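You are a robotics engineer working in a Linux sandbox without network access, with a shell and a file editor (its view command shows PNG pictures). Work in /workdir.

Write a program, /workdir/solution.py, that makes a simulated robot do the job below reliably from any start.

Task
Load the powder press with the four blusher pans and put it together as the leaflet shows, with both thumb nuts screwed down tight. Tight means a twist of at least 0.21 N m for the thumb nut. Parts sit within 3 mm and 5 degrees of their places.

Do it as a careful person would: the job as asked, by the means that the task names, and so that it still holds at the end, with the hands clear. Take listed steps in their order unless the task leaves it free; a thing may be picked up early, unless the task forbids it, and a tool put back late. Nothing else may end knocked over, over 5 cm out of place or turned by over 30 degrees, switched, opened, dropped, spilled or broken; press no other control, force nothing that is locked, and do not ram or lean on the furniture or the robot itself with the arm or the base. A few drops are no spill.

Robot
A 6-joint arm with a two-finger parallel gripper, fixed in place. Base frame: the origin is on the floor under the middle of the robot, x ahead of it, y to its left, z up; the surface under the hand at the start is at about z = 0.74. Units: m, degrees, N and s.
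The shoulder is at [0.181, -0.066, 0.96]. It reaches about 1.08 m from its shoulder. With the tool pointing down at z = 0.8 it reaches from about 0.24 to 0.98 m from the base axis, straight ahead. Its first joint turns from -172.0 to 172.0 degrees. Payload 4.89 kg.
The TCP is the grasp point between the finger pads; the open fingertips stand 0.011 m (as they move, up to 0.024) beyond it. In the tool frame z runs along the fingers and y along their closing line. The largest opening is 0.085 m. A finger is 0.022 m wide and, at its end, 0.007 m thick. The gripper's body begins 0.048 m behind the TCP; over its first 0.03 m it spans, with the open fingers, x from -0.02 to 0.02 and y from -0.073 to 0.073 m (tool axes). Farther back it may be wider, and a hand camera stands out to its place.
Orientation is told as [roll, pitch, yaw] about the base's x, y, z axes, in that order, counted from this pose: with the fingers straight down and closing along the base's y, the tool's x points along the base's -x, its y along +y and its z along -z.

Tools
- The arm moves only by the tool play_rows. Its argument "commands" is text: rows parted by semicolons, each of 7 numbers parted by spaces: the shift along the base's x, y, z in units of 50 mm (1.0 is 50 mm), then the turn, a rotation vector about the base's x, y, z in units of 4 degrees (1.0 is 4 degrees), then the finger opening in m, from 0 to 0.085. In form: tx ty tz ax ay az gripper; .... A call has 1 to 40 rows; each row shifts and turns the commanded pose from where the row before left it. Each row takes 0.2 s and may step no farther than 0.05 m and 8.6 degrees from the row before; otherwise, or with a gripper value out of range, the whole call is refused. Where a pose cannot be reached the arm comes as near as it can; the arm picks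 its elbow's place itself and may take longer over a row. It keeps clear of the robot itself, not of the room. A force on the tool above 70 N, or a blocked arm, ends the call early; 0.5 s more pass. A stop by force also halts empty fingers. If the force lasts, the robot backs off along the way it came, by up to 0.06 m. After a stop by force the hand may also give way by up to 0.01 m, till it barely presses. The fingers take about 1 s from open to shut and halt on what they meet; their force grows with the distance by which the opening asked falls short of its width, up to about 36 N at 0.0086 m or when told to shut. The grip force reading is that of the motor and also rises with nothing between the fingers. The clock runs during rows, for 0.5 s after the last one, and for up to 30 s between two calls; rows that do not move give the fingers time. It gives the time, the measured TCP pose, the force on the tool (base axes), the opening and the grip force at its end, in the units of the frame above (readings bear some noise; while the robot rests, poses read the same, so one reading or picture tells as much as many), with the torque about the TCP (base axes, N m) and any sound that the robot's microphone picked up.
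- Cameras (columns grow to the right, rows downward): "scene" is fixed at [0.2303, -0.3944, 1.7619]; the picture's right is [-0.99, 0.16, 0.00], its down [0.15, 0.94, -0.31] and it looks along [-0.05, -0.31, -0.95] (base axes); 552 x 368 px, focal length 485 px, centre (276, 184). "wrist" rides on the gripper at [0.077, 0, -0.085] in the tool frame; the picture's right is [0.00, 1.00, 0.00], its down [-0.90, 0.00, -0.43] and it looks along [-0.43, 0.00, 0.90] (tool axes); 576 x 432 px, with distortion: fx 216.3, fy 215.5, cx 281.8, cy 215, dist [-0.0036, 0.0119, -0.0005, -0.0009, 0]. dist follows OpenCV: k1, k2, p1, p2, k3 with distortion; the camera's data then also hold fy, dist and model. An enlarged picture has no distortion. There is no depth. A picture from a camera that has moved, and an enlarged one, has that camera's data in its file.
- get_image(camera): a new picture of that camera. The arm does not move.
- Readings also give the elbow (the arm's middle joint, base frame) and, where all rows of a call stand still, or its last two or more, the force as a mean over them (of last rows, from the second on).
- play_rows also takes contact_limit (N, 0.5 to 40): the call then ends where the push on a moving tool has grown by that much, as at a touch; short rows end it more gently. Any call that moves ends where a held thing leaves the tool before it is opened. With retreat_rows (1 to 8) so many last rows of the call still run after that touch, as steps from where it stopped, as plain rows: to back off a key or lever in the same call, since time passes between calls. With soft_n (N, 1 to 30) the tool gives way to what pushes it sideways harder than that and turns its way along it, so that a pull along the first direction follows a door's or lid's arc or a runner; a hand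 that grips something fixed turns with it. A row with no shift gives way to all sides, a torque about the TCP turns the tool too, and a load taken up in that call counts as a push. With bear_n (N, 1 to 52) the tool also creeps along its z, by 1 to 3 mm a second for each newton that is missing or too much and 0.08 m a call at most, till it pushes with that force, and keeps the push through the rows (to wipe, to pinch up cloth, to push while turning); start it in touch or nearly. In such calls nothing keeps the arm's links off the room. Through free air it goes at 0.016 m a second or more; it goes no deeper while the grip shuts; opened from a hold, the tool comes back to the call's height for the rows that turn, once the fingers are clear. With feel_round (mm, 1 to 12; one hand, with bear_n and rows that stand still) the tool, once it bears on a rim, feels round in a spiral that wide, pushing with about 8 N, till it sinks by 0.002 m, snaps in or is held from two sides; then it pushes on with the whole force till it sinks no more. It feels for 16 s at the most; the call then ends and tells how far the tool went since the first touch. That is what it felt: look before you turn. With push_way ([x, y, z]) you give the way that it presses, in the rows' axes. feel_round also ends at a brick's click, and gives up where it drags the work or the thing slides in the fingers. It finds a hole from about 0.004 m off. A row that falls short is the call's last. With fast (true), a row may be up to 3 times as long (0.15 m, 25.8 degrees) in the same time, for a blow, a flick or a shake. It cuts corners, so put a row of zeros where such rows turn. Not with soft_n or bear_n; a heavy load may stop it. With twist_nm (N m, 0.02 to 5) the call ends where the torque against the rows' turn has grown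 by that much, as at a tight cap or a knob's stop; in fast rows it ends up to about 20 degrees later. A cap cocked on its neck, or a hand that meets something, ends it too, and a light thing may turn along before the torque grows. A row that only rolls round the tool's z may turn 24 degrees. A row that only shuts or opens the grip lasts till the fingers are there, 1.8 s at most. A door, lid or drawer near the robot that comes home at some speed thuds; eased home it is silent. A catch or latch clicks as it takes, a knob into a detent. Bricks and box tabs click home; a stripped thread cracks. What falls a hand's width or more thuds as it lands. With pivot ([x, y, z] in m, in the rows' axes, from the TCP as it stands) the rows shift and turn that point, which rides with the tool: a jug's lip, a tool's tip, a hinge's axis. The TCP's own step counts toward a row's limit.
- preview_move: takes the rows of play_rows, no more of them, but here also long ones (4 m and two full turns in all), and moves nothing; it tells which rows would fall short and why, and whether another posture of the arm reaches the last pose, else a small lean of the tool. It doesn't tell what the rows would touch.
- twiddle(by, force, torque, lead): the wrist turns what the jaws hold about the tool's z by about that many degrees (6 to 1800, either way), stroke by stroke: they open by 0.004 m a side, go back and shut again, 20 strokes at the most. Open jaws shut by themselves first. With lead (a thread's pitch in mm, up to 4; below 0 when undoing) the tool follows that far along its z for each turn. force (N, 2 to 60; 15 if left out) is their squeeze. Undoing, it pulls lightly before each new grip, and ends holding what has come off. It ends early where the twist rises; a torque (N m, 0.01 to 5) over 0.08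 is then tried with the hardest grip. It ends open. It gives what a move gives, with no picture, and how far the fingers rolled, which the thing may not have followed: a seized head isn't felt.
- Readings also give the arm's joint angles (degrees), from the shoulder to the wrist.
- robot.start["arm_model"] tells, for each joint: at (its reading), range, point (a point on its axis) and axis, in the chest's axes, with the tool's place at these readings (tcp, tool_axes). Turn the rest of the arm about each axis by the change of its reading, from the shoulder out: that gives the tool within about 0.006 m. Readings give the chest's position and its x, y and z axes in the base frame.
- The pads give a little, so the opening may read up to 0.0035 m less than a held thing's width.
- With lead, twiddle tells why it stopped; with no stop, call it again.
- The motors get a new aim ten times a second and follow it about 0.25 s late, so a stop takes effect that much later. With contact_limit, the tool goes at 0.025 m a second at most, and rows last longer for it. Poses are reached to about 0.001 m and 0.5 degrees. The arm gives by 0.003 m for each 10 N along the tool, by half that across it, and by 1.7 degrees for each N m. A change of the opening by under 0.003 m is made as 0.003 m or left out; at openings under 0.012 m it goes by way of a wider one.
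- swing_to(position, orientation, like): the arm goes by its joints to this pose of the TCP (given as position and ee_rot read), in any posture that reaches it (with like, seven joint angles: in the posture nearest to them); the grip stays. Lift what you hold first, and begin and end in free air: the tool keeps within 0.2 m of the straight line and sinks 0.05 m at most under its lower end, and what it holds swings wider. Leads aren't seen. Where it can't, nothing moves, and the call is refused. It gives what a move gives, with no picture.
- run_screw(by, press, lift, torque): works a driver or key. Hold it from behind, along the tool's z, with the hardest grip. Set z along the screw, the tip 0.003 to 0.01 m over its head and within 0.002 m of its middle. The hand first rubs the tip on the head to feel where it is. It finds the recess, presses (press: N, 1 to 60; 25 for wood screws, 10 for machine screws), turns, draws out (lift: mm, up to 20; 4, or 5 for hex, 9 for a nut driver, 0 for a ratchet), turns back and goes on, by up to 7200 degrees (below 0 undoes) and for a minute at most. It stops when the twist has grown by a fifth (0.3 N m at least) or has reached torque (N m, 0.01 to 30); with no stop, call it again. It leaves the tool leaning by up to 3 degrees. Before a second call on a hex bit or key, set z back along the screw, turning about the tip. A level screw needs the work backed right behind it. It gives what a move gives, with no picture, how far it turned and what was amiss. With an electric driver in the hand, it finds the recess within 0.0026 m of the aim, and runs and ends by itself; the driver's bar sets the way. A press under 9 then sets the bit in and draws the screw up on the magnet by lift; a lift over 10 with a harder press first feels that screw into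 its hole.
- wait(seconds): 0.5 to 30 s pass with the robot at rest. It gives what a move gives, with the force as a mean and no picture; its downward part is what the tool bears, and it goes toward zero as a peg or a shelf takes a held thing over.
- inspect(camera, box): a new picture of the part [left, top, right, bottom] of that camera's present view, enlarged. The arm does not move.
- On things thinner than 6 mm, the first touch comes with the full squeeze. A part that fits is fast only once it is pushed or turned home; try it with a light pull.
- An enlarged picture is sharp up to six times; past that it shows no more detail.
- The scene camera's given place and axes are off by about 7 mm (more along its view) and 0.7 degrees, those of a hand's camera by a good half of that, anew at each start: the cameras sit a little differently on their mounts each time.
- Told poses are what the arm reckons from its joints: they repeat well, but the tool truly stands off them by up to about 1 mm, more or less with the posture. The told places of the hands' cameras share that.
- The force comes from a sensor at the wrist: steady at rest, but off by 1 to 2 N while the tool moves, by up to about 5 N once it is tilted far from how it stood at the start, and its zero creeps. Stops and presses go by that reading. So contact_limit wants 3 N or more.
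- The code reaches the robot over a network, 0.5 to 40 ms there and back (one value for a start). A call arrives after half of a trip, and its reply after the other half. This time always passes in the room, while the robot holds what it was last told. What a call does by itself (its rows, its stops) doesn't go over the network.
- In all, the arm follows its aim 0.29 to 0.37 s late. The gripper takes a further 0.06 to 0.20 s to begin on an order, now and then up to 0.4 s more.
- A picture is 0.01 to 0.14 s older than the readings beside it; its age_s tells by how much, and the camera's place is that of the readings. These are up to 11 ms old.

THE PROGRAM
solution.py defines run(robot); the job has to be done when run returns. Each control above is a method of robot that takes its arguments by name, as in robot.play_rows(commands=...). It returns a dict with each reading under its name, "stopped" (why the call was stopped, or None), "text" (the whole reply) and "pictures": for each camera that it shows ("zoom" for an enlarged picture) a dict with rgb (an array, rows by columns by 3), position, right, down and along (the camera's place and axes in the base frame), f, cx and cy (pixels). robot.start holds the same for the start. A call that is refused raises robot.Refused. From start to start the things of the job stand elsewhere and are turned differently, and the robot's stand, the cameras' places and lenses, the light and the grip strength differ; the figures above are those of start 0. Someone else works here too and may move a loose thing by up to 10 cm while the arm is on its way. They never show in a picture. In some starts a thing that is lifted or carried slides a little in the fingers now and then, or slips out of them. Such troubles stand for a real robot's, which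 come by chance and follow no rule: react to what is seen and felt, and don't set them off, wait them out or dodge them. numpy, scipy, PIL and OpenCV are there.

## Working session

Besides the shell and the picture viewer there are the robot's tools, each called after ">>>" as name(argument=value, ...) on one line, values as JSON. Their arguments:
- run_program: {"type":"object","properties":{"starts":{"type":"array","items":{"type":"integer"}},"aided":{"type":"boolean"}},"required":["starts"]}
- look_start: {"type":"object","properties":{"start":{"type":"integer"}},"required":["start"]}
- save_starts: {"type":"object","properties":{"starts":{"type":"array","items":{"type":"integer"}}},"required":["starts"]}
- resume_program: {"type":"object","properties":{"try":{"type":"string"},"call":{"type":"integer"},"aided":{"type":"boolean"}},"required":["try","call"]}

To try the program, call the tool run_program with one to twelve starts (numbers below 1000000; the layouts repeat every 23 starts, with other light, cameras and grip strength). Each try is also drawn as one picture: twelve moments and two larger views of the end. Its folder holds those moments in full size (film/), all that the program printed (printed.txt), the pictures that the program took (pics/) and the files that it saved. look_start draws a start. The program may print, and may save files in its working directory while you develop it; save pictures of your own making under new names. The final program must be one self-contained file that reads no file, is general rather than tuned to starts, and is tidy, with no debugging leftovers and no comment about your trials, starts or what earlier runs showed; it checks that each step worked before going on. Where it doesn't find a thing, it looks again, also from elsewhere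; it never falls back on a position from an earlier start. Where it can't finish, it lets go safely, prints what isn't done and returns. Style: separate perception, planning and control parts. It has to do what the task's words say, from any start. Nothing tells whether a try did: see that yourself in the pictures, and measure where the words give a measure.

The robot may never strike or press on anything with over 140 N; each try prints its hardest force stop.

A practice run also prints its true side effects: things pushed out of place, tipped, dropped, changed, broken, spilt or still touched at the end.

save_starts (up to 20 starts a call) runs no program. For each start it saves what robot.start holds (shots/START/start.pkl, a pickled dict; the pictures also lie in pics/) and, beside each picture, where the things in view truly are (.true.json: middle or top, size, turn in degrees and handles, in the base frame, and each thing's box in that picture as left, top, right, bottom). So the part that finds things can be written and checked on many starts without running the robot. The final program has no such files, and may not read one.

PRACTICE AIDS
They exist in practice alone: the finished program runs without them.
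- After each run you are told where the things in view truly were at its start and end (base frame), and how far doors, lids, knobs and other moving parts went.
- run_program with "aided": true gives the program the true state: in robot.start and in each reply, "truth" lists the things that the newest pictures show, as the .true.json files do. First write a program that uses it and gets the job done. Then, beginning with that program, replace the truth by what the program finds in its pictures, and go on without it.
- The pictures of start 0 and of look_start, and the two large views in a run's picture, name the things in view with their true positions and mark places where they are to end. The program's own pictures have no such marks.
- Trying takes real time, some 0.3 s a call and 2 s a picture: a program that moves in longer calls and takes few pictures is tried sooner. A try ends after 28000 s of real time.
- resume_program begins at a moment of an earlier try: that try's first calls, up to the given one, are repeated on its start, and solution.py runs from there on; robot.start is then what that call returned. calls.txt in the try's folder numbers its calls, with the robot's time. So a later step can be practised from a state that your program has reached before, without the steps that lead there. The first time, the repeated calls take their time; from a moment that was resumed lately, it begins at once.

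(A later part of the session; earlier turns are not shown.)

```bash
cd /workdir && sed -n 300,600p src/e_job.py
```

```text
            arm.aim = arm.aim.shifted(0.3 * miss)
            arm.move(tool.shifted(-2.5 * tool.z))

    def carry(self, places, above):
        """Bring the held part `above` the first of the places that the arm can serve; returns that place."""
        served = ((place, tool) for place in places
                  for tool in releases(self.scene, self.arm.held, [place], self.arm.width + 8))
        for place, tool in itertools.islice(served, 40):
            if self.pilot.travel(tool.shifted(UP * above), [tool, tool.shifted(-30 * tool.z)]):
                self.lookout.check_hand()
                return place
        raise Trouble('the arm finds no way to put the %s down' % self.arm.held.kind.name)

    def set_down(self, rest, near=(40, 90), yaws=range(0, 360, 30)):
        """Put the held part on a free place of the bench; returns it as a part of the scene."""
        arm, kind, occupied = self.arm, self.arm.held.kind, []
        now = heading((arm.pose @ arm.held.pose).R @ rest.T[:, 0]) - heading(self.scene.board.x)
        yaws = sorted(yaws, key=lambda yaw: abs(wrap(yaw - now)))
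        while len(occupied) < 3:
            place = self.carry((place for place in free_places(self.scene, kind, rest, near, yaws)
                                if all(apart(place.p, other.p) > 60 for other in occupied)), 35)
            tool = place @ arm.held.pose.inverse()
            arm.move(tool.shifted(UP * 35))
            if not arm.creep(tool.shifted(UP * 6), 5):
                arm.creep(tool.shifted(-UP * 4), 5, step=2)
                part = Part(kind, (arm.pose @ arm.held.pose).at_height(place.p[2]), score=1.0)
                arm.let_go(arm.width + 16, 50)
                self.scene.parts.append(part)
                return part
            self.pilot.rise(30)
            occupied.append(place)
        raise Trouble('no free place was found for the %s' % kind.name)

    def free_hand(self):
        """Put down whatever is held, the way it is turned now, and draw back."""
        self.pilot.rise(30)
        if self.arm.held:
            self.lookout.check_hand()
            part = Part(self.arm.held.kind, self.arm.pose @ self.arm.held.pose)
            self.set_down(levelled(part, 90).R)

    def let_down_here(self):
        """The last resort: lower what is held until it rests on something, and let go of it there."""
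        arm = self.arm
        if arm.held:
            arm.creep(arm.aim.at_height(self.scene.table), 5)
            arm.let_go(arm.width + 12, 50)


# ======================================================================== the job

SNUG, TIGHT = 0.3, 0.42     # N m; both lie over the 0.21 that is asked for
NUT_ON_THREAD = 7.3         # how far over its seat a nut meets the thread
NUDGES = ((0, 0), (0, 0), (0, 0), (0.7, 0), (-0.7, 0), (0, 0.7), (0, -0.7), (0, 0))


class Job:
    """The leaflet's steps, each one checked and, after a trouble, taken up again."""

    def __init__(self, robot):
        self.arm, self.scene = Arm(robot), Scene()
        self.pilot = Pilot(self.arm, self.scene)
        self.lookout = Lookout(self.arm, self.scene, self.pilot)
        self.handler = Handler(self.arm, self.scene, self.pilot, self.lookout)

    def do(self):
        self.persist(lambda again: self.lookout.get_bearings())
        self.persist(self.steady_base)
        while self.scene.to_do:
            self.persist(self.fit_next)
        self.persist(self.check_nuts)

    def persist(self, step):
        """Do a step; after a trouble free the hand and do it again, telling it so."""
        for attempt in range(8):
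            try:
                if attempt:
                    self.handler.free_hand()
                return step(attempt > 0)
            except Trouble as trouble:
                if isinstance(trouble, NotFound) and attempt > 1 or attempt == 7:
                    raise

    def leave(self):
        """End with empty fingers, high over the bench."""
        for free_hand in (self.handler.free_hand, self.handler.let_down_here):
            with contextlib.suppress(Trouble):
                free_hand()
        if self.scene.board:
            yaws = stance_angles(self.arm.aim)[0], heading(self.scene.board.x)
            with contextlib.suppress(Trouble):
                self.pilot.go(stance(self.scene.spot(0, y, 250), yaw) for y in (60, 0, 120) for yaw in yaws)

    # ------------------------------------------------------------ the base

    def steady_base(self, again):
        """Move the base to a free level place if a stud stands beyond the board's edge."""
        scene = self.scene
        if again or not scene.press:
            scene.press = None
            self.lookout.search(BASE)
        for _ in range(3):
            self.lookout.confirm(scene.press, stance((0, 0, 0), heading(scene.press.pose.x) + 90).R)
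            margins = scene.margin(scene.press.pose.apply(grid(STUDS, (-15, 15), [0])))
            if angle_between(scene.press.pose.z, UP) < 2 and (margins.min() > 0 or margins.max() < -20):
                scene.press.pose = levelled(scene.press)
                self.lookout.inspect_seat(*STEPS[0])
                return
            self.handler.take(scene.press)
            scene.press = self.handler.set_down(EYE, WORK_PLACE, (0, 180, 15, -15, 165, 195))
        raise Trouble('the press base could not be set level')

    # ------------------------------------------------------------ one step of the leaflet

    def fit_next(self, again):
        kind, centre = self.scene.to_do[0]
        if again:
            self.lookout.note_long_parts(*self.lookout.survey_pictures(SURVEYS[0]))
            if any([self.finish(*step) for step in list(self.scene.to_do) if step[0] is kind]):
                self.scene.parts = [self.scene.press]
                if self.scene.to_do:
                    self.lookout.search(self.scene.to_do[0][0])
                return
        if again or not self.scene.loose(kind):
            self.lookout.search(kind)
        self.fetch(kind, centre)
        if kind.round:
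            self.insert(centre)
        else:
            self.bring_plate(centre)
            self.lower_plate(centre)
        if kind is NUT:
            self.screw_down(centre)
        self.arm.let_go(max(self.arm.opening, self.arm.width + 9), 45 if kind.round else 70)
        if not self.finish(kind, centre, tightened=True):
            raise Trouble('the %s is not in its seat' % kind.name)

    def fetch(self, kind, centre):
        """Get a part of this kind into the fingers, held so that it can go to its seat."""
        press = self.scene.press.pose
        part = min(self.scene.loose(kind), key=lambda part: (part.score < CLEAR, apart(part.pose.p, press.p)))
        for _ in range(5):
            grip = self.handler.take(part, centre)
            if grip.rest is None:
                return
            part = self.handler.set_down(grip.rest)
        raise Trouble('the %s could not be stood up' % kind.name)

    def insert(self, centre):
        """Lower the held round part until it is in its seat, or so far that it can only slide into it."""
        arm, scene, kind = self.arm, self.scene, self.arm.held.kind
        entry = entry_height(kind, centre)
        for attempt, nudge in enumerate(NUDGES):
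            place = self.handler.carry(seatings(scene.press, arm.held, centre), entry + 14)
            seen = self.lookout.press_in([self.lookout.press_picture(centre[0], kind.length + 10)], turning=False)
            tool = place.shifted(seen.p - scene.press.pose.p + (*nudge, 0)) @ arm.held.pose.inverse()
            floor = seen.p[2] + centre[2] + (1.75 if kind is PAN else -kind.height / 2)
            early = max(NUT_ON_THREAD * (kind is NUT), floor - tool.apply(hand_points(arm.width))[:, 2].min())
            arm.move(tool.shifted(UP * (entry + 5)))
            arm.creep(tool.shifted(UP * (early - 2.5)), 4 if kind in (PAN, NUT) else 7)
            miss = arm.pose.p - tool.p
            if miss[2] < early + 1.5 and (kind is not PAN or np.hypot(*miss[:2]) < 0.6 or attempt > 2):
                return
            arm.move(arm.aim.at_height(tool.p[2] + entry + 14), step=10, rest=1)
            self.lookout.check_hand()
        raise Trouble('the %s would not go in' % kind.name)

    def plate_seatings(self, centre):
        """The two ways for the held plate to lie in its seat, the nearer first."""
        now = self.arm.pose @ self.arm.held.pose
        return sorted(seatings(self.scene.press, self.arm.held, centre), key=lambda place: -place.x @ now.x)

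    def bring_plate(self, centre):
        """Hold the plate over the studs. As it hides the press there, check from beside it that this hasn't moved."""
        arm, press = self.arm, self.scene.press
        above = entry_height(arm.held.kind, centre) + 14
        beside = sorted((press.pose.y * side + UP * (above + 10) for side in (-65, 65)),
                        key=lambda shift: apart(press.pose.p + shift, arm.pose.p))
        if self.pilot.go(place.shifted(shift) @ arm.held.pose.inverse()
                         for place in self.plate_seatings(centre) for shift in beside):
            seen = self.lookout.press_in([self.lookout.press_picture()])
            if apart(seen.p, press.pose.p) > 2 or angle_between(seen.x, press.pose.x) > 1.2:
                press.pose = seen
        self.handler.carry(self.plate_seatings(centre), above)

    def lower_plate(self, centre):
        """Lower the held plate past the tips and the shoulders of the studs.

        An end that catches on such a ledge turns the plate in the fingers too easily to be felt,
        so the camera checks it just below each, before it can wedge.
        """
        arm, kind, place = self.arm, self.arm.held.kind, self.plate_seatings(centre)[0]
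        tips, shoulders = entry_height(kind, centre), STUD_STEP + kind.height / 2 - centre[2]

        def higher_end():
            return (arm.pose @ arm.held.pose).apply(grid(STUDS, [0], [0]))[:, 2].max() - place.p[2]

        for ledge in (tips, shoulders) if higher_end() > tips - 5 else (shoulders,):
            for nudge in NUDGES:
                for height in (ledge + 3, max(ledge - 5, 0)):
                    arm.creep(place.shifted((*nudge, height)) @ arm.held.pose.inverse(), 8)
                    self.lookout.check_hand()
                if higher_end() < height + 2.5:
                    break
            else:
                raise Trouble('the %s would not go over the studs' % kind.name)
        arm.creep(place.shifted(-UP * 1.5) @ arm.held.pose.inverse(), 4)

    def finish(self, kind, centre, tightened=False):
        """Look at a seat and help home a part that hangs over it; returns whether the step is done."""
        for attempt in range(4):
            part = self.lookout.inspect_seat(kind, centre)
            if not part:
                return False
            if is_seated(part, self.scene.seat(centre)) and (tightened or kind is not NUT):
                self.scene.tick_off(kind, centre)
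                return True
            self.straddle(part, centre, 90 * (kind in (PAN, PUNCH, SLEEVE, WASHER) and attempt % 2))
            if kind is NUT:
                self.screw_down(centre)
                tightened = True
            elif kind.round:
                self.centre_and_lower(part, centre)
            else:
                self.handler.close_on(part, kind.width)
                self.lookout.check_hand()
                self.lower_plate(centre)
            self.arm.let_go(max(self.arm.opening, kind.width + 9), 50)
        return False

    def straddle(self, part, centre, swing=0):
        """Bring the open fingers down over a seat, round the part that sits or hangs there."""
        kind, opening = part.kind, part.kind.width + 12
        tips = max(part.pose.p[2] + kind.height / 2 - kind.depth, self.scene.ground(part.pose.p) + 0.3)
        spot = self.scene.seat(centre).at_height(tips + finger_reach(kind.width)).p
        self.arm.fingers(opening)
        for turn in (swing, swing + 180, 0, 180):
            tool = stance(spot, self.lookout.along_press() + turn)
            if (clearance(tool.apply(hand_points(opening)) + UP * 3, self.scene.obstacles()) > 1
                    and self.pilot.travel(tool.shifted(UP * 35), [tool])):
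                self.arm.creep(tool, 6)
                return
        raise Trouble('the arm finds no way to the %s on the press' % kind.name)

    def centre_and_lower(self, part, centre):
        """Pinch the round part between the fingers over the middle of its seat and lower it."""
        self.arm.fingers(part.kind.width - 2)
        self.arm.creep(self.arm.aim.shifted(UP * (self.scene.seat(centre).p[2] - part.pose.p[2])), 6)

    # ------------------------------------------------------------ the nuts

    def screw_down(self, centre):
        """Run the nut between the fingers down its stud, following it with the hand, and tighten it."""
        arm, yaw = self.arm, stance_angles(self.arm.pose)[0]
        for _ in range(12):
            snug = arm.twist(480, SNUG)
            seat = self.scene.seat(centre)
            arm.move(stance((*seat.p[:2], arm.pose.p[2]), yaw), rest=1)
            nut = find_at_seat(self.scene, NUT, centre, [self.lookout.press_picture(centre[0], 30)])
            if not nut:
                raise Trouble('the thumb nut is not on its stud')
            gap = max(nut.pose.p[2] - seat.p[2], 0)
            arm.move(stance(seat.p + UP * (gap + NUT.height / 2 - NUT.depth + finger_reach(NUT.width)), yaw))
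            if snug and gap < 2:
                if arm.twist(120, TIGHT):
                    return
            elif snug:
                arm.twist(-360, TIGHT)
        raise Trouble('the thumb nut would not tighten')

    def check_nuts(self, again):
        """Try both nuts once more, now that the other one bears on the bar too."""
        for kind, centre in STEPS[-2:]:
            self.lookout.inspect_seat(kind, centre)
            self.straddle(Part(kind, self.scene.seat(centre)), centre)
            if not self.arm.twist(120, TIGHT):
                self.screw_down(centre)
            self.arm.let_go(self.arm.opening, 50)


def run(robot):
    job = Job(robot)
    try:
        job.do()
        print('The press is put together and both thumb nuts are tight.')
    except (Trouble, robot.Refused) as trouble:
        left = [kind.name for kind, _ in job.scene.to_do] or ['the last check of the thumb nuts']
        print('Stopped: %s. Not done: %s.' % (trouble, ', '.join(left)))
    with contextlib.suppress(robot.Refused):
        job.leave()
```

```bash
cd /workdir && cat devkit.py drv4.py faults.py dv.py pk.py build.sh ed.py; ls runs | tail -20
```

```text
# ---------------------------------------------------------------- development only
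import pickle, time
np.set_printoptions(precision=2, suppress=True, linewidth=170)
KINDS = {k.name: k for k in (BASE, NEST, GUIDE, BAR, PAN, PUNCH, SLEEVE, WASHER, NUT)}
SHOTS = []
TAG = ['']
class Spy:
    def __init__(s, r): s.r = r; s.start = r.start; s.Refused = r.Refused; s.last = r.start; s.truth = r.start.get('truth', []); s.n = 0; s.npre = 0
    def tell(s, name, kw, o): pass
    def __getattr__(s, name):
        def call(**kw):
            o = getattr(s.r, name)(**kw); s.n += 1; s.npre += name == 'preview_move'
            if 'position' in o: s.last = o
            s.tell(name, kw, o)
            if o.get('truth'): s.truth = o['truth']
            for cam, pic in (o.get('pictures') or {}).items():
                SHOTS.append(dict(c=pic, cam=kw.get('camera'), tag=TAG[0], p=np.array(s.last['position']), e=s.last['ee_rot'], w=s.last['width'], truth=o.get('truth'), n=s.n))
            return o
        return call
def true_part(t):
    k = KINDS[t['name']]; p = np.array(t['centre']) * 1000
    if k is BASE: p[2] = t['foot_top_z'][1] * 1000 - 73
    R = rotation(UP * t['yaw'])
    if t['tilt'] > 45: R = R @ rotation((90, 0, 0))
    return Part(k, Pose(p, R))
def true_scene(truth):
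    T = {t['name']: np.array(t['centre']) * 1000 for t in truth}
    ex = unit((T['nest plate'] - T['guide plate']) * (1, 1, 0)); f = flat((T['nest plate'] + T['guide plate']) / 2, heading(ex))
    sc = Scene(); sc.board = f.shifted(f.y * 70).at_height(744.5); sc.leaflet = block(560, 316, 5).placed(sc.board @ LEAFLET_PLACE); sc.parts = [true_part(t) for t in truth if t['name'] in KINDS]
    return sc
_log = open('log.txt', 'w', buffering=1) if __name__ != '__main__' else None
_print = print
def print(*a, **k): _print(*a, **k, file=_log)

import traceback, functools, re
R_ = [None]; DEPTH = [0]; STATES = {}
def say(*w):
    r = R_[0]; print('%5.0f/%4d' % (r.last['t'], r.n), ' ' * DEPTH[0], *w)
def short(x):
    if isinstance(x, Part):
        return '<%s %s tilt %.1f yaw %.1f s %.2f%s>' % (x.kind.name, x.pose.p, angle_between(x.pose.z, UP), heading(x.pose.x), x.score, err(x))
    if isinstance(x, Kind): return x.name
    if isinstance(x, Pose): return '[%s yaw %.1f]' % (x.p, heading(x.x))
    if isinstance(x, Grip): return 'Grip(%s %s rest %s open %.0f cost %.1f)' % (x.tool.p, stance_angles(x.tool), x.rest is not None, x.opening, x.cost)
    if isinstance(x, (list, tuple)) and len(x) and isinstance(x[0], View): return '%d views' % len(x)
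    if isinstance(x, np.ndarray) and x.ndim > 1: return 'M'
    if isinstance(x, (int, float, str, bool, tuple, type(None), np.ndarray, np.bool_)): return str(x)
    return type(x).__name__
def err(part):
    ts = [true_part(t) for t in R_[0].truth if t['name'] == part.kind.name]
    if not ts or part.pose.p[2] < 500: return ''
    t = min(ts, key=lambda t: np.linalg.norm(t.pose.p - part.pose.p))
    return ' err %s' % (part.pose.p - t.pose.p) + ('' if part.kind.round else ' %.1f' % (wrap(2 * (heading(part.pose.x) - heading(t.pose.x))) / 2))
def trace(cls, name, before=False, after=None):
    f = getattr(cls, name)
    @functools.wraps(f)
    def g(self, *a, **k):
        if before: say(name, *map(short, a)); TAG[0] = name
        DEPTH[0] += before
        try:
            out = f(self, *a, **k)
        except Trouble as e:
            if not getattr(e, 'told', 0): say('!! TROUBLE in', name, repr(e)); e.told = 1
            raise
        finally:
            DEPTH[0] -= before
        if after: 
            w = after(self, out, *a, **k)
            if w is not None: say(name, '->', w)
        return out
    setattr(cls, name, g)
def dump(job):
    sc = job.scene; P = lambda p: (p.p.tolist(), p.R.tolist())
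    return dict(mount=P(job.arm.mount), board=P(sc.board), leaflet=(P(sc.leaflet.pose), sc.leaflet.half.tolist()), press=P(sc.press.pose),
                todo=[STEPS.index(s) for s in sc.to_do], parts=[(p.kind.name, P(p.pose), float(p.score)) for p in sc.parts if p is not sc.press])
def restore(job, d):
    sc = job.scene; job.arm.mount = Pose(*d['mount']); sc.board = Pose(*d['board']); sc.leaflet = Solid(Pose(*d['leaflet'][0]), np.array(d['leaflet'][1]))
    sc.press = Part(BASE, Pose(*d['press']), 1.0); sc.parts = [sc.press] + [Part(KINDS[n], Pose(*p), s) for n, p, s in d['parts']]
    for i, s in enumerate(STEPS):
        if i not in d['todo']: sc.tick_off(*s)
def listing(self, out, *a):
    return ''.join('\n' + ' ' * 16 + short(p) for p in self.scene.parts)
def heldtxt(self, out, *a):
    h = self.arm.held; w = Part(h.kind, self.arm.pose @ h.pose, h.score)
    return 'in hand %s swing %.1f w %.1f %s' % (h.pose.p, angle_between(h.pose.z, -UP), self.arm.width, short(w))
trace(Arm, 'creep', after=lambda s, o, goal, force, **k: 'touched %s miss %s F %s' % (o, s.pose.p - goal.p, np.array(R_[0].last['contact_force'])))
trace(Arm, 'twist', after=lambda s, o, *a: '%s %s z %.1f | %s' % (a, o, s.pose.p[2], R_[0].last['text'].strip().split(chr(10))[-1][:200] if not o else ''))
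trace(Pilot, 'travel', after=lambda s, o, goal, *a: None if o else 'no way to %s %s' % (goal.p, stance_angles(goal)))
trace(Pilot, 'go', after=lambda s, o, *a: None if o else 'NO GOAL')
trace(Pilot, 'rise')
trace(Lookout, 'get_bearings', True, listing)
trace(Lookout, 'calibrate_camera', True, lambda s, o: '%s mount %s' % (short(o), s.arm.mount.p))
trace(Lookout, 'search', True, listing)
trace(Lookout, 'search_press', True)
trace(Lookout, 'refind', after=lambda s, o, part, *a: '%s %s' % (o, short(part)))
trace(Lookout, 'confirm')
trace(Lookout, 'check_hand', after=heldtxt)
trace(Lookout, 'press_in', after=lambda s, o, *a, **k: short(Part(BASE, o)))
trace(Lookout, 'inspect_seat', after=lambda s, o, kind, centre: '%s %s press %s' % (short(o), o and o.pose.p - s.scene.seat(centre).p, short(Part(BASE, s.scene.press.pose))))
trace(Handler, 'choose_grip', after=lambda s, o, *a: short(o))
for n in ('take', 'set_down', 'free_hand', 'let_down_here'): trace(Handler, n, True)
for n in ('line_up', 'reach_in', 'carry'): trace(Handler, n)
for n in ('steady_base', 'insert', 'straddle', 'centre_and_lower', 'bring_plate', 'lower_plate', 'screw_down', 'check_nuts', 'leave'): trace(Job, n, True)
trace(Job, 'finish', True, lambda s, o, *a, **k: str(o))
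_fit = Job.fit_next
def fit_next(self, again):
    k = STEPS.index(self.scene.to_do[0])
    say('=== STEP', k, self.scene.to_do[0][0].name, 'AGAIN' if again else '', 'wall %.0f cpu %.0f' % (time.time() - T0, time.process_time()))
    if not again: STATES[k] = (R_[0].n, dump(self))
    NOTES.extend(['again@%d' % k] * again)
    try: return _fit(self, again)
    except Trouble as e:
        if not getattr(e, 'told', 0): say('!! TROUBLE', repr(e))
        NOTES.append(str(e)[:45]); raise
Job.fit_next = fit_next
NOTES = []; T0 = time.time()
def tell(s, name, kw, o):
    t = o.get('text', '')
    if name == 'preview_move':
        if 'every row is in reach' not in t: say('preview:', re.sub(r'\s+', ' ', t)[:170])
        return
    if name in ('inspect', 'get_image'): return
    if (o.get('stopped') and 'contact_limit' not in kw and name != 'twiddle') or 'out of reach' in t or 'left the tool' in t or 'sound' in t.lower() and 'sound: none' not in t.lower() or '70' in str(o.get('stopped')):
        say('## ', name, o.get('stopped'), '|', re.sub(r'\s+', ' ', t)[:420])
Spy.tell = tell
_run = run
def run(robot):
    r = R_[0] = Spy(robot); jobs = []
    init = Job.__init__
    def keep(self, robot):
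        init(self, robot); jobs.append(self); globals().get('tweak', lambda j: None)(self)
    Job.__init__ = keep
    try:
        _run(r)
    except Exception as e:
        print(traceback.format_exc()); _print('CRASH', repr(e))
    finally:
        j = jobs[0]; _print('left', len(j.scene.to_do), 'calls', r.n, 'previews', r.npre, 'wall %.0f' % (time.time() - T0), NOTES)
        pickle.dump(dict(mount=(j.arm.mount.p, j.arm.mount.R), states=STATES), open('state.pkl', 'wb'))
        pickle.dump(SHOTS, open('shots.pkl', 'wb')); print('wall', time.time() - T0, r.last['t'])

# ---- injected troubles (development only)
P_DROP, P_CATCH, P_WEDGE, P_RIM = 0.06, 0.3, 0.2, 0.08
RNG = [None]; COUNT = dict(drop=0)
def tweak(job): RNG[0] = np.random.default_rng(int(R_[0].start['pictures']['scene']['rgb'].astype(int).sum()) + 1)
def fault(w): say('@@ FAULT', w); NOTES.append('@' + w)
_travel = Pilot.travel
def travel(self, goal, then=()):
    arm, rng = self.arm, RNG[0]
    if arm.held and arm.held.kind is not BASE and apart(arm.aim.p, goal.p) > 30 and COUNT['drop'] < 3 and rng.random() < P_DROP:
        path = self.route(goal, then)
        if path:
            poses = along([arm.aim, *path], 20, 8); cut = rng.integers(1, len(poses) + 1)
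            arm.play(poses[:cut]); COUNT['drop'] += 1
            fault('drop %s at %s' % (arm.held.kind.name, self.scene.press.pose.local((arm.pose @ arm.held.pose).p).round()))
            arm.opening = min(arm.width + 6, 85); arm.play((poses[cut:cut + 5] + [poses[-1]] * 0) or [arm.aim]); arm.fingers(arm.opening); arm.lose_grip()
    return _travel(self, goal, then)
Pilot.travel = travel
_lower = Job.lower_plate; SEEN = set()
def lower_plate(self, centre):
    global NUDGES
    arm, kind, r, keep = self.arm, self.arm.held.kind, RNG[0].random(), NUDGES
    first = kind not in SEEN; SEEN.add(kind)
    if first and r < P_WEDGE and kind is not BAR:
        fault('wedge ' + kind.name); place = self.plate_seatings(centre)[0]
        place = place @ flat((88, 0, 0), 0.55) @ Pose((-88, 0, 0)); sh = STUD_STEP + kind.height / 2 - centre[2]
        arm.creep(place.shifted(UP * (sh + 4)) @ arm.held.pose.inverse(), 6); arm.creep(place.shifted(UP * (sh - 7)) @ arm.held.pose.inverse(), 6)
        self.lookout.check_hand(); return
    if first and r < P_WEDGE + P_CATCH:
        fault('catch ' + kind.name); NUDGES = ((0.9, 1.1),) + NUDGES
    try: _lower(self, centre)
    finally: NUDGES = keep
Job.lower_plate = lower_plate
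_insert = Job.insert
def insert(self, centre):
    arm, kind = self.arm, self.arm.held.kind
    if kind is not NUT and RNG[0].random() < P_RIM:
        entry = entry_height(kind, centre); a = RNG[0].uniform(0, 6.28); off = {PAN: 2.2, PUNCH: 2.5, SLEEVE: 4, WASHER: 3}[kind] * np.array([np.cos(a), np.sin(a), 0])
        fault('rim ' + kind.name); place = self.handler.carry(seatings(self.scene.press, arm.held, centre), entry + 14)
        arm.creep(place.shifted(off + UP * (entry - 1)) @ arm.held.pose.inverse(), 4); return
    _insert(self, centre)
Job.insert = insert
# development helpers: load the sources, draw fits
import pickle, glob, sys, time
import numpy as np, cv2
np.set_printoptions(precision=2,suppress=True,linewidth=170)
for f in sorted(glob.glob('/workdir/src/[a-e]_*.py')): exec(compile(open(f).read(),f,'exec'),globals())
from mont import mont
def draw(view, parts, screens=(), k=1, text=''):
    im=cv2.resize(view.rgb.astype(np.uint8)[...,::-1],None,fx=k,fy=k,interpolation=cv2.INTER_CUBIC).copy()
    for p in parts:
        P,T=visible_edges(p,view,screens)
        for u,v in (view.project(P)+.5)*k-.5: cv2.circle(im,(int(round(u*8)),int(round(v*8))),8,(0,255,0),-1,cv2.LINE_AA,3)
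    cv2.putText(im,text,(4,18),0,.55,(255,0,0),2)
    return im
def oldview(s,x0=np.load('/workdir/x0.npy')):
    c=s['c']; Rc=Rotation.from_matrix(np.array([c['right'],c['down'],c['along']]).T).as_matrix()
    tool=Pose(s['p']*1000,s['R']); mount=Pose(CAMERA_MOUNT.p+x0[:3]*1000,CAMERA_MOUNT.R@rotation(np.degrees(x0[3:6])))
    v=View(c,tool@mount,[h.placed(tool) for h in hand_solids(s['w']*1000)[:7]]); v.tool=tool; return v
def marks_report(part,views,groups=None):
    # mean outward offset per ring / outline
    k=part.kind; m=k.marks; key=[]
    for view in views:
        P=part.pose.apply(m[:,:3]); T=m[:,3:]@part.pose.R.T; seen=view.sees(P,part.solids())
        if seen.sum()<6: continue
        N,o,w,_=edge_offsets(view,P[seen],T[seen],0.35)
        out=np.cross(T[seen],part.pose.z); s=(N*out).sum(1); up=N@part.pose.z
        key+=list(zip(np.nonzero(seen)[0],s,up,o,w))
    key=np.array(key); a=0
    for n in groups:
        sel=(key[:,0]>=a)&(key[:,0]<a+n); q=key[sel]
        if len(q)>5:
            sol=np.linalg.solve((q[:,1:3].T*q[:,4])@q[:,1:3]+np.eye(2)*.3,(q[:,1:3].T*q[:,4])@q[:,3])
            print('   mark',m[a,:3],'n',len(q),'w %.2f dr %.2f dz %.2f'%(q[:,4].mean(),*sol))
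        a+=n
exec(open('/workdir/devkit.py').read().split('_log =')[0])
def load(run): return pickle.load(open(glob.glob(f'/workdir/runs/{run}/shots.pkl')[0],'rb'))
def mkview(s,mount=CAMERA_MOUNT):
    c=s['c']
    if s['cam']=='scene': return View(c,Pose(1000*np.array(c['position']),camera_axes(c)))
    tool=Pose(s['p']*1000,camera_axes(c)@CAMERA_MOUNT.R.T)
    v=View(c,tool@mount,[h.placed(tool) for h in hand_solids(s['w']*1000)[:8]]); v.tool=tool; return v
def truth_of(S):
    T=[]
    for s in S:
        for t in s['truth'] or []:
            if t['name'] in KINDS and not any(u['name']==t['name'] and apart(u['centre'],t['centre'])<.008 for u in T): T.append(t)
    return true_scene(T)
RUNS=['010_start0','010_start7']+['011_start%d'%i for i in (24,26,27,28,29,31,32,34)]
MOUNTS={k:Pose(*v) for k,v in pickle.load(open('/workdir/tmp/mounts.pkl','rb')).items()}
def mount_of(run): return Pose(*pickle.load(open(f'/workdir/runs/{run}/state.pkl','rb'))['mount'])
def shots(run,*ns):
    S=load(run); m=mount_of(run); return S,[mkview(s,m) for s in S if s['n'] in ns]
exec('def dump'+open('/workdir/drv4.py').read().split('def dump')[1].split('def listing')[0])
class J: pass
def states(run): return pickle.load(open(f'/workdir/runs/{run}/state.pkl','rb'))['states']
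def scene_at(run,k):
    j=J(); j.arm=J(); j.scene=Scene(); restore(j,states(run)[k][1]); return j.scene
# pk.py run cols scale n1 n2 ... : montage of the shots with these call numbers (a-b for a range)
import pickle, sys, cv2
from mont import mont
S=pickle.load(open(f'runs/{sys.argv[1]}/shots.pkl','rb')); sel=[]
for t in sys.argv[4:]:
    a,_,b=t.partition('-'); sel+=[s for s in S if int(a)<=s['n']<=int(b or a)]
ims=[]
for s in sel:
    im=s['c']['rgb'][...,::-1].copy(); cv2.putText(im,str(s['n']),(5,25),0,.8,(255,0,0),2); ims.append(im)
mont(ims,'tmp/a.png',int(sys.argv[2]),float(sys.argv[3])); print([s['n'] for s in sel])
#!/bin/bash
# build.sh [driver.py]: concatenates the sources (and a development driver) into solution.py
cd /workdir; cat src/[a-e]_*.py "$@" > solution.py; python3 -m py_compile solution.py
def edit(p, *pairs):
    p='/workdir/src/'+p if '/' not in p else p
    s=open(p).read()
    for a,b in zip(pairs[::2],pairs[1::2]):
        assert s.count(a)==1,(a,s.count(a)); s=s.replace(a,b)
    open(p,'w').write(s)
018_start50
019_start50
020_start69
020_start70
020_start74
021_start100
021_start102
021_start103
021_start93
021_start94
021_start95
021_start96
021_start98
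021_start99
022_start116
022_start119
022_start120
022_start121
022_start125
022_start126
```

```bash
cd /workdir && grep -n "FAULT\|TROUBLE\|=== STEP\|##" runs/022_start121/log.txt | cut -c1-260
```

```text
28:   72/  58  === STEP 0 nest plate  wall 217 cpu 66
54:  113/ 100  === STEP 1 blusher pan  wall 266 cpu 69
70:  146/ 135  === STEP 2 blusher pan  wall 291 cpu 70
88:  177/ 172  === STEP 3 blusher pan  wall 315 cpu 72
104:  208/ 205  === STEP 4 blusher pan  wall 340 cpu 74
124:  243/ 248  === STEP 5 guide plate  wall 372 cpu 76
149:  278/ 288  === STEP 6 punch  wall 412 cpu 79
157:  294/ 303  @@ FAULT rim punch
164:  307/ 319  !! TROUBLE Trouble('the punch is not in its seat')
166:  309/ 321  === STEP 6 punch AGAIN wall 445 cpu 81
236:  434/ 466   !! TROUBLE in insert Trouble('the punch would not go in')
243:  446/ 477  === STEP 6 punch AGAIN wall 726 cpu 154
287:  545/ 577  === STEP 7 punch  wall 940 cpu 224
303:  575/ 610  === STEP 8 punch  wall 974 cpu 226
325:  637/ 644   !! TROUBLE in line_up Trouble('the punch is no longer where it was seen')
327:  639/ 646  === STEP 8 punch AGAIN wall 1140 cpu 324
367:  746/ 737  === STEP 9 punch  wall 1358 cpu 450
373:  759/ 747   !! TROUBLE in confirm Trouble('the punch is not where it was seen')
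375:  761/ 749  === STEP 9 punch AGAIN wall 1368 cpu 451
410:  871/ 835  === STEP 10 stop sleeve  wall 1559 cpu 567
439:  939/ 905  === STEP 11 stop sleeve  wall 1629 cpu 571
449:  971/ 930   ##  play_rows stopped in row 1: the force on the tool passed its limit at 76 N (the readings are from after the stop); the commanded pose is now the measured one | t: 970.8 position: [0.1875, -0.6227, 0.8278] ee_rot: [7.0, 66.3, 156.6] contact
450:  971/ 930   !! TROUBLE in set_down Trouble('the arm was stopped: stopped in row 1: the force on the tool passed its limit at 76 N (the readings are from after the stop); the commanded pose is now the measured one')
455:  974/ 937    ##  play_rows stopped in row 1: the force on the tool passed its limit at 84 N (the readings are from after the stop); the commanded pose is now the measured one | t: 974.5 position: [0.1879, -0.6234, 0.8273] ee_rot: [7.0, 67.4, 157.0] contac
456:  974/ 937    !! TROUBLE in set_down Trouble('the arm was stopped: stopped in row 1: the force on the tool passed its limit at 84 N (the readings are from after the stop); the commanded pose is now the measured one')
461:  978/ 944    ##  play_rows stopped in row 1: the force on the tool passed its limit at 83 N (the readings are from after the stop); the commanded pose is now the measured one | t: 978.2 position: [0.1879, -0.6238, 0.8271] ee_rot: [7.7, 67.6, 157.6] contac
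462:  978/ 944    !! TROUBLE in set_down Trouble('the arm was stopped: stopped in row 1: the force on the tool passed its limit at 83 N (the readings are from after the stop); the commanded pose is now the measured one')
467:  982/ 951    ##  play_rows stopped in row 1: the force on the tool passed its limit at 83 N (the readings are from after the stop); the commanded pose is now the measured one | t: 981.9 position: [0.1882, -0.624, 0.8271] ee_rot: [7.8, 67.6, 157.9] contact
468:  982/ 951    !! TROUBLE in set_down Trouble('the arm was stopped: stopped in row 1: the force on the tool passed its limit at 83 N (the readings are from after the stop); the commanded pose is now the measured one')
473:  986/ 958    ##  play_rows stopped in row 1: the force on the tool passed its limit at 81 N (the readings are from after the stop); the commanded pose is now the measured one | t: 985.7 position: [0.1881, -0.6242, 0.827] ee_rot: [8.3, 67.8, 158.4] contact
474:  986/ 958    !! TROUBLE in set_down Trouble('the arm was stopped: stopped in row 1: the force on the tool passed its limit at 81 N (the readings are from after the stop); the commanded pose is now the measured one')
479:  989/ 965    ##  play_rows stopped in row 1: the force on the tool passed its limit at 85 N (the readings are from after the stop); the commanded pose is now the measured one | t: 989.4 position: [0.1889, -0.6239, 0.827] ee_rot: [8.1, 68.3, 158.5] contact
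480:  989/ 965    !! TROUBLE in set_down Trouble('the arm was stopped: stopped in row 1: the force on the tool passed its limit at 85 N (the readings are from after the stop); the commanded pose is now the measured one')
485:  993/ 972    ##  play_rows stopped in row 1: the force on the tool passed its limit at 84 N (the readings are from after the stop); the commanded pose is now the measured one | t: 993.4 position: [0.188, -0.6239, 0.8268] ee_rot: [8.3, 68.0, 158.8] contact
486:  993/ 972    !! TROUBLE in set_down Trouble('the arm was stopped: stopped in row 1: the force on the tool passed its limit at 84 N (the readings are from after the stop); the commanded pose is now the measured one')
491:  997/ 979    ##  play_rows stopped in row 1: the force on the tool passed its limit at 84 N (the readings are from after the stop); the commanded pose is now the measured one | t: 997.0 position: [0.1885, -0.6243, 0.8269] ee_rot: [8.7, 68.2, 159.5] contac
492:  997/ 979    !! TROUBLE in set_down Trouble('the arm was stopped: stopped in row 1: the force on the tool passed its limit at 84 N (the readings are from after the stop); the commanded pose is now the measured one')
499: 1001/ 986     ##  play_rows stopped in row 1: the force on the tool passed its limit at 83 N (the readings are from after the stop); the commanded pose is now the measured one | t: 1000.7 position: [0.1878, -0.6251, 0.8269] ee_rot: [8.5, 68.1, 159.6] cont
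500: 1001/ 986     !! TROUBLE in set_down Trouble('the arm was stopped: stopped in row 1: the force on the tool passed its limit at 83 N (the readings are from after the stop); the commanded pose is now the measured one')
503: 1004/ 989    ##  play_rows None | t: 1004.5 position: [0.1591, -0.6085, 0.8397] ee_rot: [7.9, 67.7, 159.1] contact_force: [3.4, 1.9, 0.3] torque: [-0.13, 0.32, -0.56] width: 0.0287 grip_force: 0.2 joint angles: [-116.2, 39.2, 0.0, 122.7, 169.9, 22.3, 95.4
```

```bash
cd /workdir && grep -n "twist\|TROUBLE\|screw_down\|check_nuts" runs/022_start119/log.txt | cut -c1-330 | head -70
```

```text
50:  134/ 110   !! TROUBLE in go Trouble('the part slipped out of the fingers')
127:  277/ 246   !! TROUBLE in travel Trouble('the part slipped out of the fingers')
275:  547/ 531   !! TROUBLE in carry Trouble('the part slipped out of the fingers')
336:  694/ 663   !! TROUBLE in travel Trouble('the part slipped out of the fingers')
422:  905/ 857   !! TROUBLE in go Trouble('the part slipped out of the fingers')
507: 1079/1029  screw_down (-88.0, 0, 69)
508: 1121/1030   twist -> (480, 0.3) False z 843.7 | strokes: 4
509: 1165/1034   twist -> (480, 0.3) False z 841.9 | strokes: 4
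510: 1209/1038   twist -> (480, 0.3) False z 839.4 | strokes: 4
511: 1253/1042   twist -> (480, 0.3) False z 838.4 | strokes: 4
512: 1293/1046   twist -> (480, 0.3) True z 836.5 | 
513: 1324/1050   twist -> (120, 0.42) False z 837.8 | strokes: 3
514: 1358/1051   twist -> (480, 0.3) True z 838.1 | 
515: 1380/1055   twist -> (120, 0.42) False z 837.6 | strokes: 2
516: 1401/1056   twist -> (480, 0.3) True z 837.9 | 
517: 1426/1060   twist -> (120, 0.42) False z 837.9 | strokes: 3
518: 1448/1061   twist -> (480, 0.3) True z 838.2 | 
519: 1471/1065   twist -> (120, 0.42) False z 837.2 | strokes: 2
520: 1492/1066   twist -> (480, 0.3) True z 837.4 | 
521: 1518/1070   twist -> (120, 0.42) False z 837.8 | strokes: 3
522: 1539/1071   twist -> (480, 0.3) True z 838.2 | 
523: 1564/1075   twist -> (120, 0.42) False z 837.9 | strokes: 3
524: 1586/1076   twist -> (480, 0.3) True z 838.6 | 
525: 1627/1080   twist -> (120, 0.42) False z 838.0 | strokes: 4
526: 1641/1081   twist -> (480, 0.3) True z 838.2 | 
527: 1669/1085   twist -> (120, 0.42) False z 837.8 | strokes: 3
528: 1669/1085   !! TROUBLE in screw_down Trouble('the thumb nut would not tighten')
536: 1703/1117   screw_down (-88.0, 0, 69)
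537: 1716/1118    twist -> (480, 0.3) True z 837.0 | 
538: 1736/1122    twist -> (120, 0.42) False z 836.5 | strokes: 3
539: 1749/1123    twist -> (480, 0.3) True z 836.8 | 
540: 1773/1127    twist -> (120, 0.42) False z 836.0 | strokes: 3
541: 1786/1128    twist -> (480, 0.3) True z 836.1 | 
542: 1810/1132    twist -> (120, 0.42) False z 837.2 | strokes: 3
543: 1822/1133    twist -> (480, 0.3) True z 837.2 | 
544: 1840/1137    twist -> (120, 0.42) True z 836.8 | 
568: 1909/1194  screw_down (88.0, 0, 69)
569: 1940/1195   twist -> (480, 0.3) False z 842.0 | strokes: 4
570: 1976/1199   twist -> (480, 0.3) False z 840.6 | strokes: 4
571: 2013/1203   twist -> (480, 0.3) False z 839.2 | strokes: 4
572: 2049/1207   twist -> (480, 0.3) False z 837.9 | strokes: 4
573: 2082/1211   twist -> (480, 0.3) True z 836.5 | 
574: 2095/1215   twist -> (120, 0.42) False z 837.7 | strokes: 2
575: 2109/1216   twist -> (480, 0.3) True z 838.1 | 
576: 2132/1220   twist -> (120, 0.42) False z 837.7 | strokes: 3
577: 2145/1221   twist -> (480, 0.3) True z 838.0 | 
578: 2159/1225   twist -> (120, 0.42) False z 837.7 | strokes: 2
579: 2173/1226   twist -> (480, 0.3) True z 838.1 | 
580: 2187/1230   twist -> (120, 0.42) False z 837.3 | strokes: 2
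581: 2200/1231   twist -> (480, 0.3) True z 837.7 | 
582: 2223/1235   twist -> (120, 0.42) False z 837.5 | strokes: 3
583: 2237/1236   twist -> (480, 0.3) True z 838.0 | 
584: 2262/1240   twist -> (120, 0.42) False z 837.3 | strokes: 3
585: 2275/1241   twist -> (480, 0.3) True z 837.7 | 
586: 2289/1245   twist -> (120, 0.42) False z 837.5 | strokes: 2
587: 2304/1246   twist -> (480, 0.3) True z 837.4 | 
588: 2329/1250   twist -> (120, 0.42) False z 837.6 | strokes: 3
589: 2329/1250   !! TROUBLE in screw_down Trouble('the thumb nut would not tighten')
597: 2361/1282   screw_down (88.0, 0, 69)
598: 2375/1283    twist -> (480, 0.3) True z 837.4 | 
599: 2386/1287    twist -> (120, 0.42) False z 837.8 | strokes: 2
600: 2449/1288    twist -> (480, 0.3) True z 838.3 | 
601: 2465/1292    twist -> (120, 0.42) False z 837.5 | strokes: 2
602: 2478/1293    twist -> (480, 0.3) True z 837.5 | 
603: 2493/1297    twist -> (120, 0.42) False z 838.0 | strokes: 2
604: 2506/1298    twist -> (480, 0.3) True z 837.9 | 
605: 2530/1302    twist -> (120, 0.42) False z 837.9 | strokes: 3
606: 2544/1303    twist -> (480, 0.3) True z 838.1 | 
607: 2558/1307    twist -> (120, 0.42) False z 837.3 | strokes: 2
608: 2584/1308    twist -> (480, 0.3) True z 837.8 | 
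```

```bash
cd /workdir && ls runs/022_start119/ && grep -n "twiddle" runs/022_start119/calls.txt | sed -n 5,12p | cut -c1-900; sed -n 608,680p runs/022_start119/log.txt | cut -c1-200; cat runs/022_start119/printed.txt
```

```text
calls.txt
film
film.png
log.txt
pics
printed.txt
shots.pkl
solution.py
state.pkl
1046:1046 1293.0 s twiddle
1050:1050 1323.5 s twiddle
1051:1051 1358.5 s twiddle
1055:1055 1379.5 s twiddle
1056:1056 1400.9 s twiddle
1060:1060 1426.4 s twiddle
1061:1061 1448.0 s twiddle
1065:1065 1470.9 s twiddle
 2584/1308    twist -> (480, 0.3) True z 837.8 | 
 2596/1312    twist -> (120, 0.42) False z 836.9 | strokes: 2
 2610/1313    twist -> (480, 0.3) True z 837.4 | 
 2629/1317    twist -> (120, 0.42) True z 837.8 | 
 2637/1327   press_in -> <press base [ 168.42 -541.16  749.18] tilt 0.0 yaw -0.4 s 0.00 err [-0.58 -1.16  1.18] -0.4>
 2637/1327   inspect_seat -> <thumb nut [ 257.35 -541.49  817.7 ] tilt 1.1 yaw -0.4 s 0.62> [ 0.6   0.21 -0.45] press <press base [ 168.76 -541.15  749.15] tilt 0.0 yaw -0.4 s 0.00 err [-0.24 -1.15  1
 2637/1327  finish -> True
 2637/1327  check_nuts False
 2642/1334   press_in -> <press base [ 168.83 -541.5   748.71] tilt 0.0 yaw -0.4 s 0.00 err [-0.17 -1.5   0.71] -0.4>
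 2642/1334   inspect_seat -> <thumb nut [  81.03 -540.6   817.6 ] tilt 0.8 yaw -0.4 s 0.62> [ 0.14  0.2  -0.07] press <press base [ 168.89 -541.52  748.67] tilt 0.0 yaw -0.5 s 0.00 err [-0.11 -1.52  0
 2642/1334   straddle <thumb nut [  80.89 -540.8   817.67] tilt 0.0 yaw -0.5 s 0.00> (-88.0, 0, 69)
 2649/1338    creep -> touched False miss [-0.09 -0.5  -0.27] F [-0.3  1.1  0.2]
 2667/1339   twist -> (120, 0.42) False z 836.9 | strokes: 3
 2667/1339   screw_down (-88.0, 0, 69)
 2680/1340    twist -> (480, 0.3) True z 837.0 | 
 2699/1344    twist -> (120, 0.42) False z 837.1 | strokes: 3
 2721/1345    twist -> (480, 0.3) True z 837.6 | 
 2743/1349    twist -> (120, 0.42) False z 836.7 | strokes: 3
 2765/1350    twist -> (480, 0.3) True z 837.0 | 
 2781/1354    twist -> (120, 0.42) True z 837.2 | 
 2789/1364   press_in -> <press base [ 168.98 -541.49  748.31] tilt 0.0 yaw -0.5 s 0.00 err [-0.02 -1.49  0.31] -0.5>
 2789/1364   inspect_seat -> <thumb nut [ 257.03 -542.11  817.37] tilt 0.7 yaw -0.5 s 0.65> [0.03 0.05 0.06] press <press base [ 169.01 -541.49  748.31] tilt 0.0 yaw -0.4 s 0.00 err [ 0.01 -1.49  0.31
 2789/1364   straddle <thumb nut [ 257.01 -542.15  817.31] tilt 0.0 yaw -0.4 s 0.00> (88.0, 0, 69)
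 2796/1368    creep -> touched False miss [-0.71  0.15 -0.11] F [-0.5  0.6  0.2]
 2824/1369   twist -> (120, 0.42) False z 837.3 | strokes: 3
 2824/1369   screw_down (88.0, 0, 69)
 2838/1370    twist -> (480, 0.3) True z 837.6 | 
 2866/1374    twist -> (120, 0.42) False z 836.8 | strokes: 3
 2879/1375    twist -> (480, 0.3) True z 836.9 | 
 2899/1379    twist -> (120, 0.42) False z 837.7 | strokes: 2
 2912/1380    twist -> (480, 0.3) True z 837.8 | 
 2932/1384    twist -> (120, 0.42) False z 837.1 | strokes: 2
 2944/1385    twist -> (480, 0.3) True z 837.2 | 
 2974/1389    twist -> (120, 0.42) False z 837.7 | strokes: 3
 2987/1390    twist -> (480, 0.3) True z 837.8 | 
 3017/1394    twist -> (120, 0.42) False z 837.4 | strokes: 3
 3030/1395    twist -> (480, 0.3) True z 837.5 | 
 3067/1399    twist -> (120, 0.42) False z 837.4 | strokes: 3
 3082/1400    twist -> (480, 0.3) True z 837.4 | 
 3111/1404    twist -> (120, 0.42) False z 837.1 | strokes: 3
 3124/1405    twist -> (480, 0.3) True z 837.3 | 
 3154/1409    twist -> (120, 0.42) False z 837.8 | strokes: 3
 3169/1410    twist -> (480, 0.3) True z 837.8 | 
 3187/1414    twist -> (120, 0.42) True z 837.4 | 
The press is put together and both thumb nuts are tight.
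 3190/1416  leave
 3190/1416   free_hand
 3191/1418   let_down_here
wall 5278.370685338974 3192.9
left 0 calls 1420 previews 268 wall 5278 ['@drop nest plate at [  59. -114.   84.]', 'the part slipped out of the fingers', 'again@0', 'the part slipped out of the fingers', 'again@2', '@catch guide plate', '@drop punch at [-180.  -17.   51.]', 'the part slipped out of the fingers', 'again@8', 'the part slipped out of the fingers', 'again@9', '@drop pressure bar at [  1. -83.  98.]', 'the part slipped out of the fingers', 'again@12', '@catch pressure bar', 'the thumb nut would not tighten', 'again@15', 'the thumb nut would not tighten', 'again@16']
```

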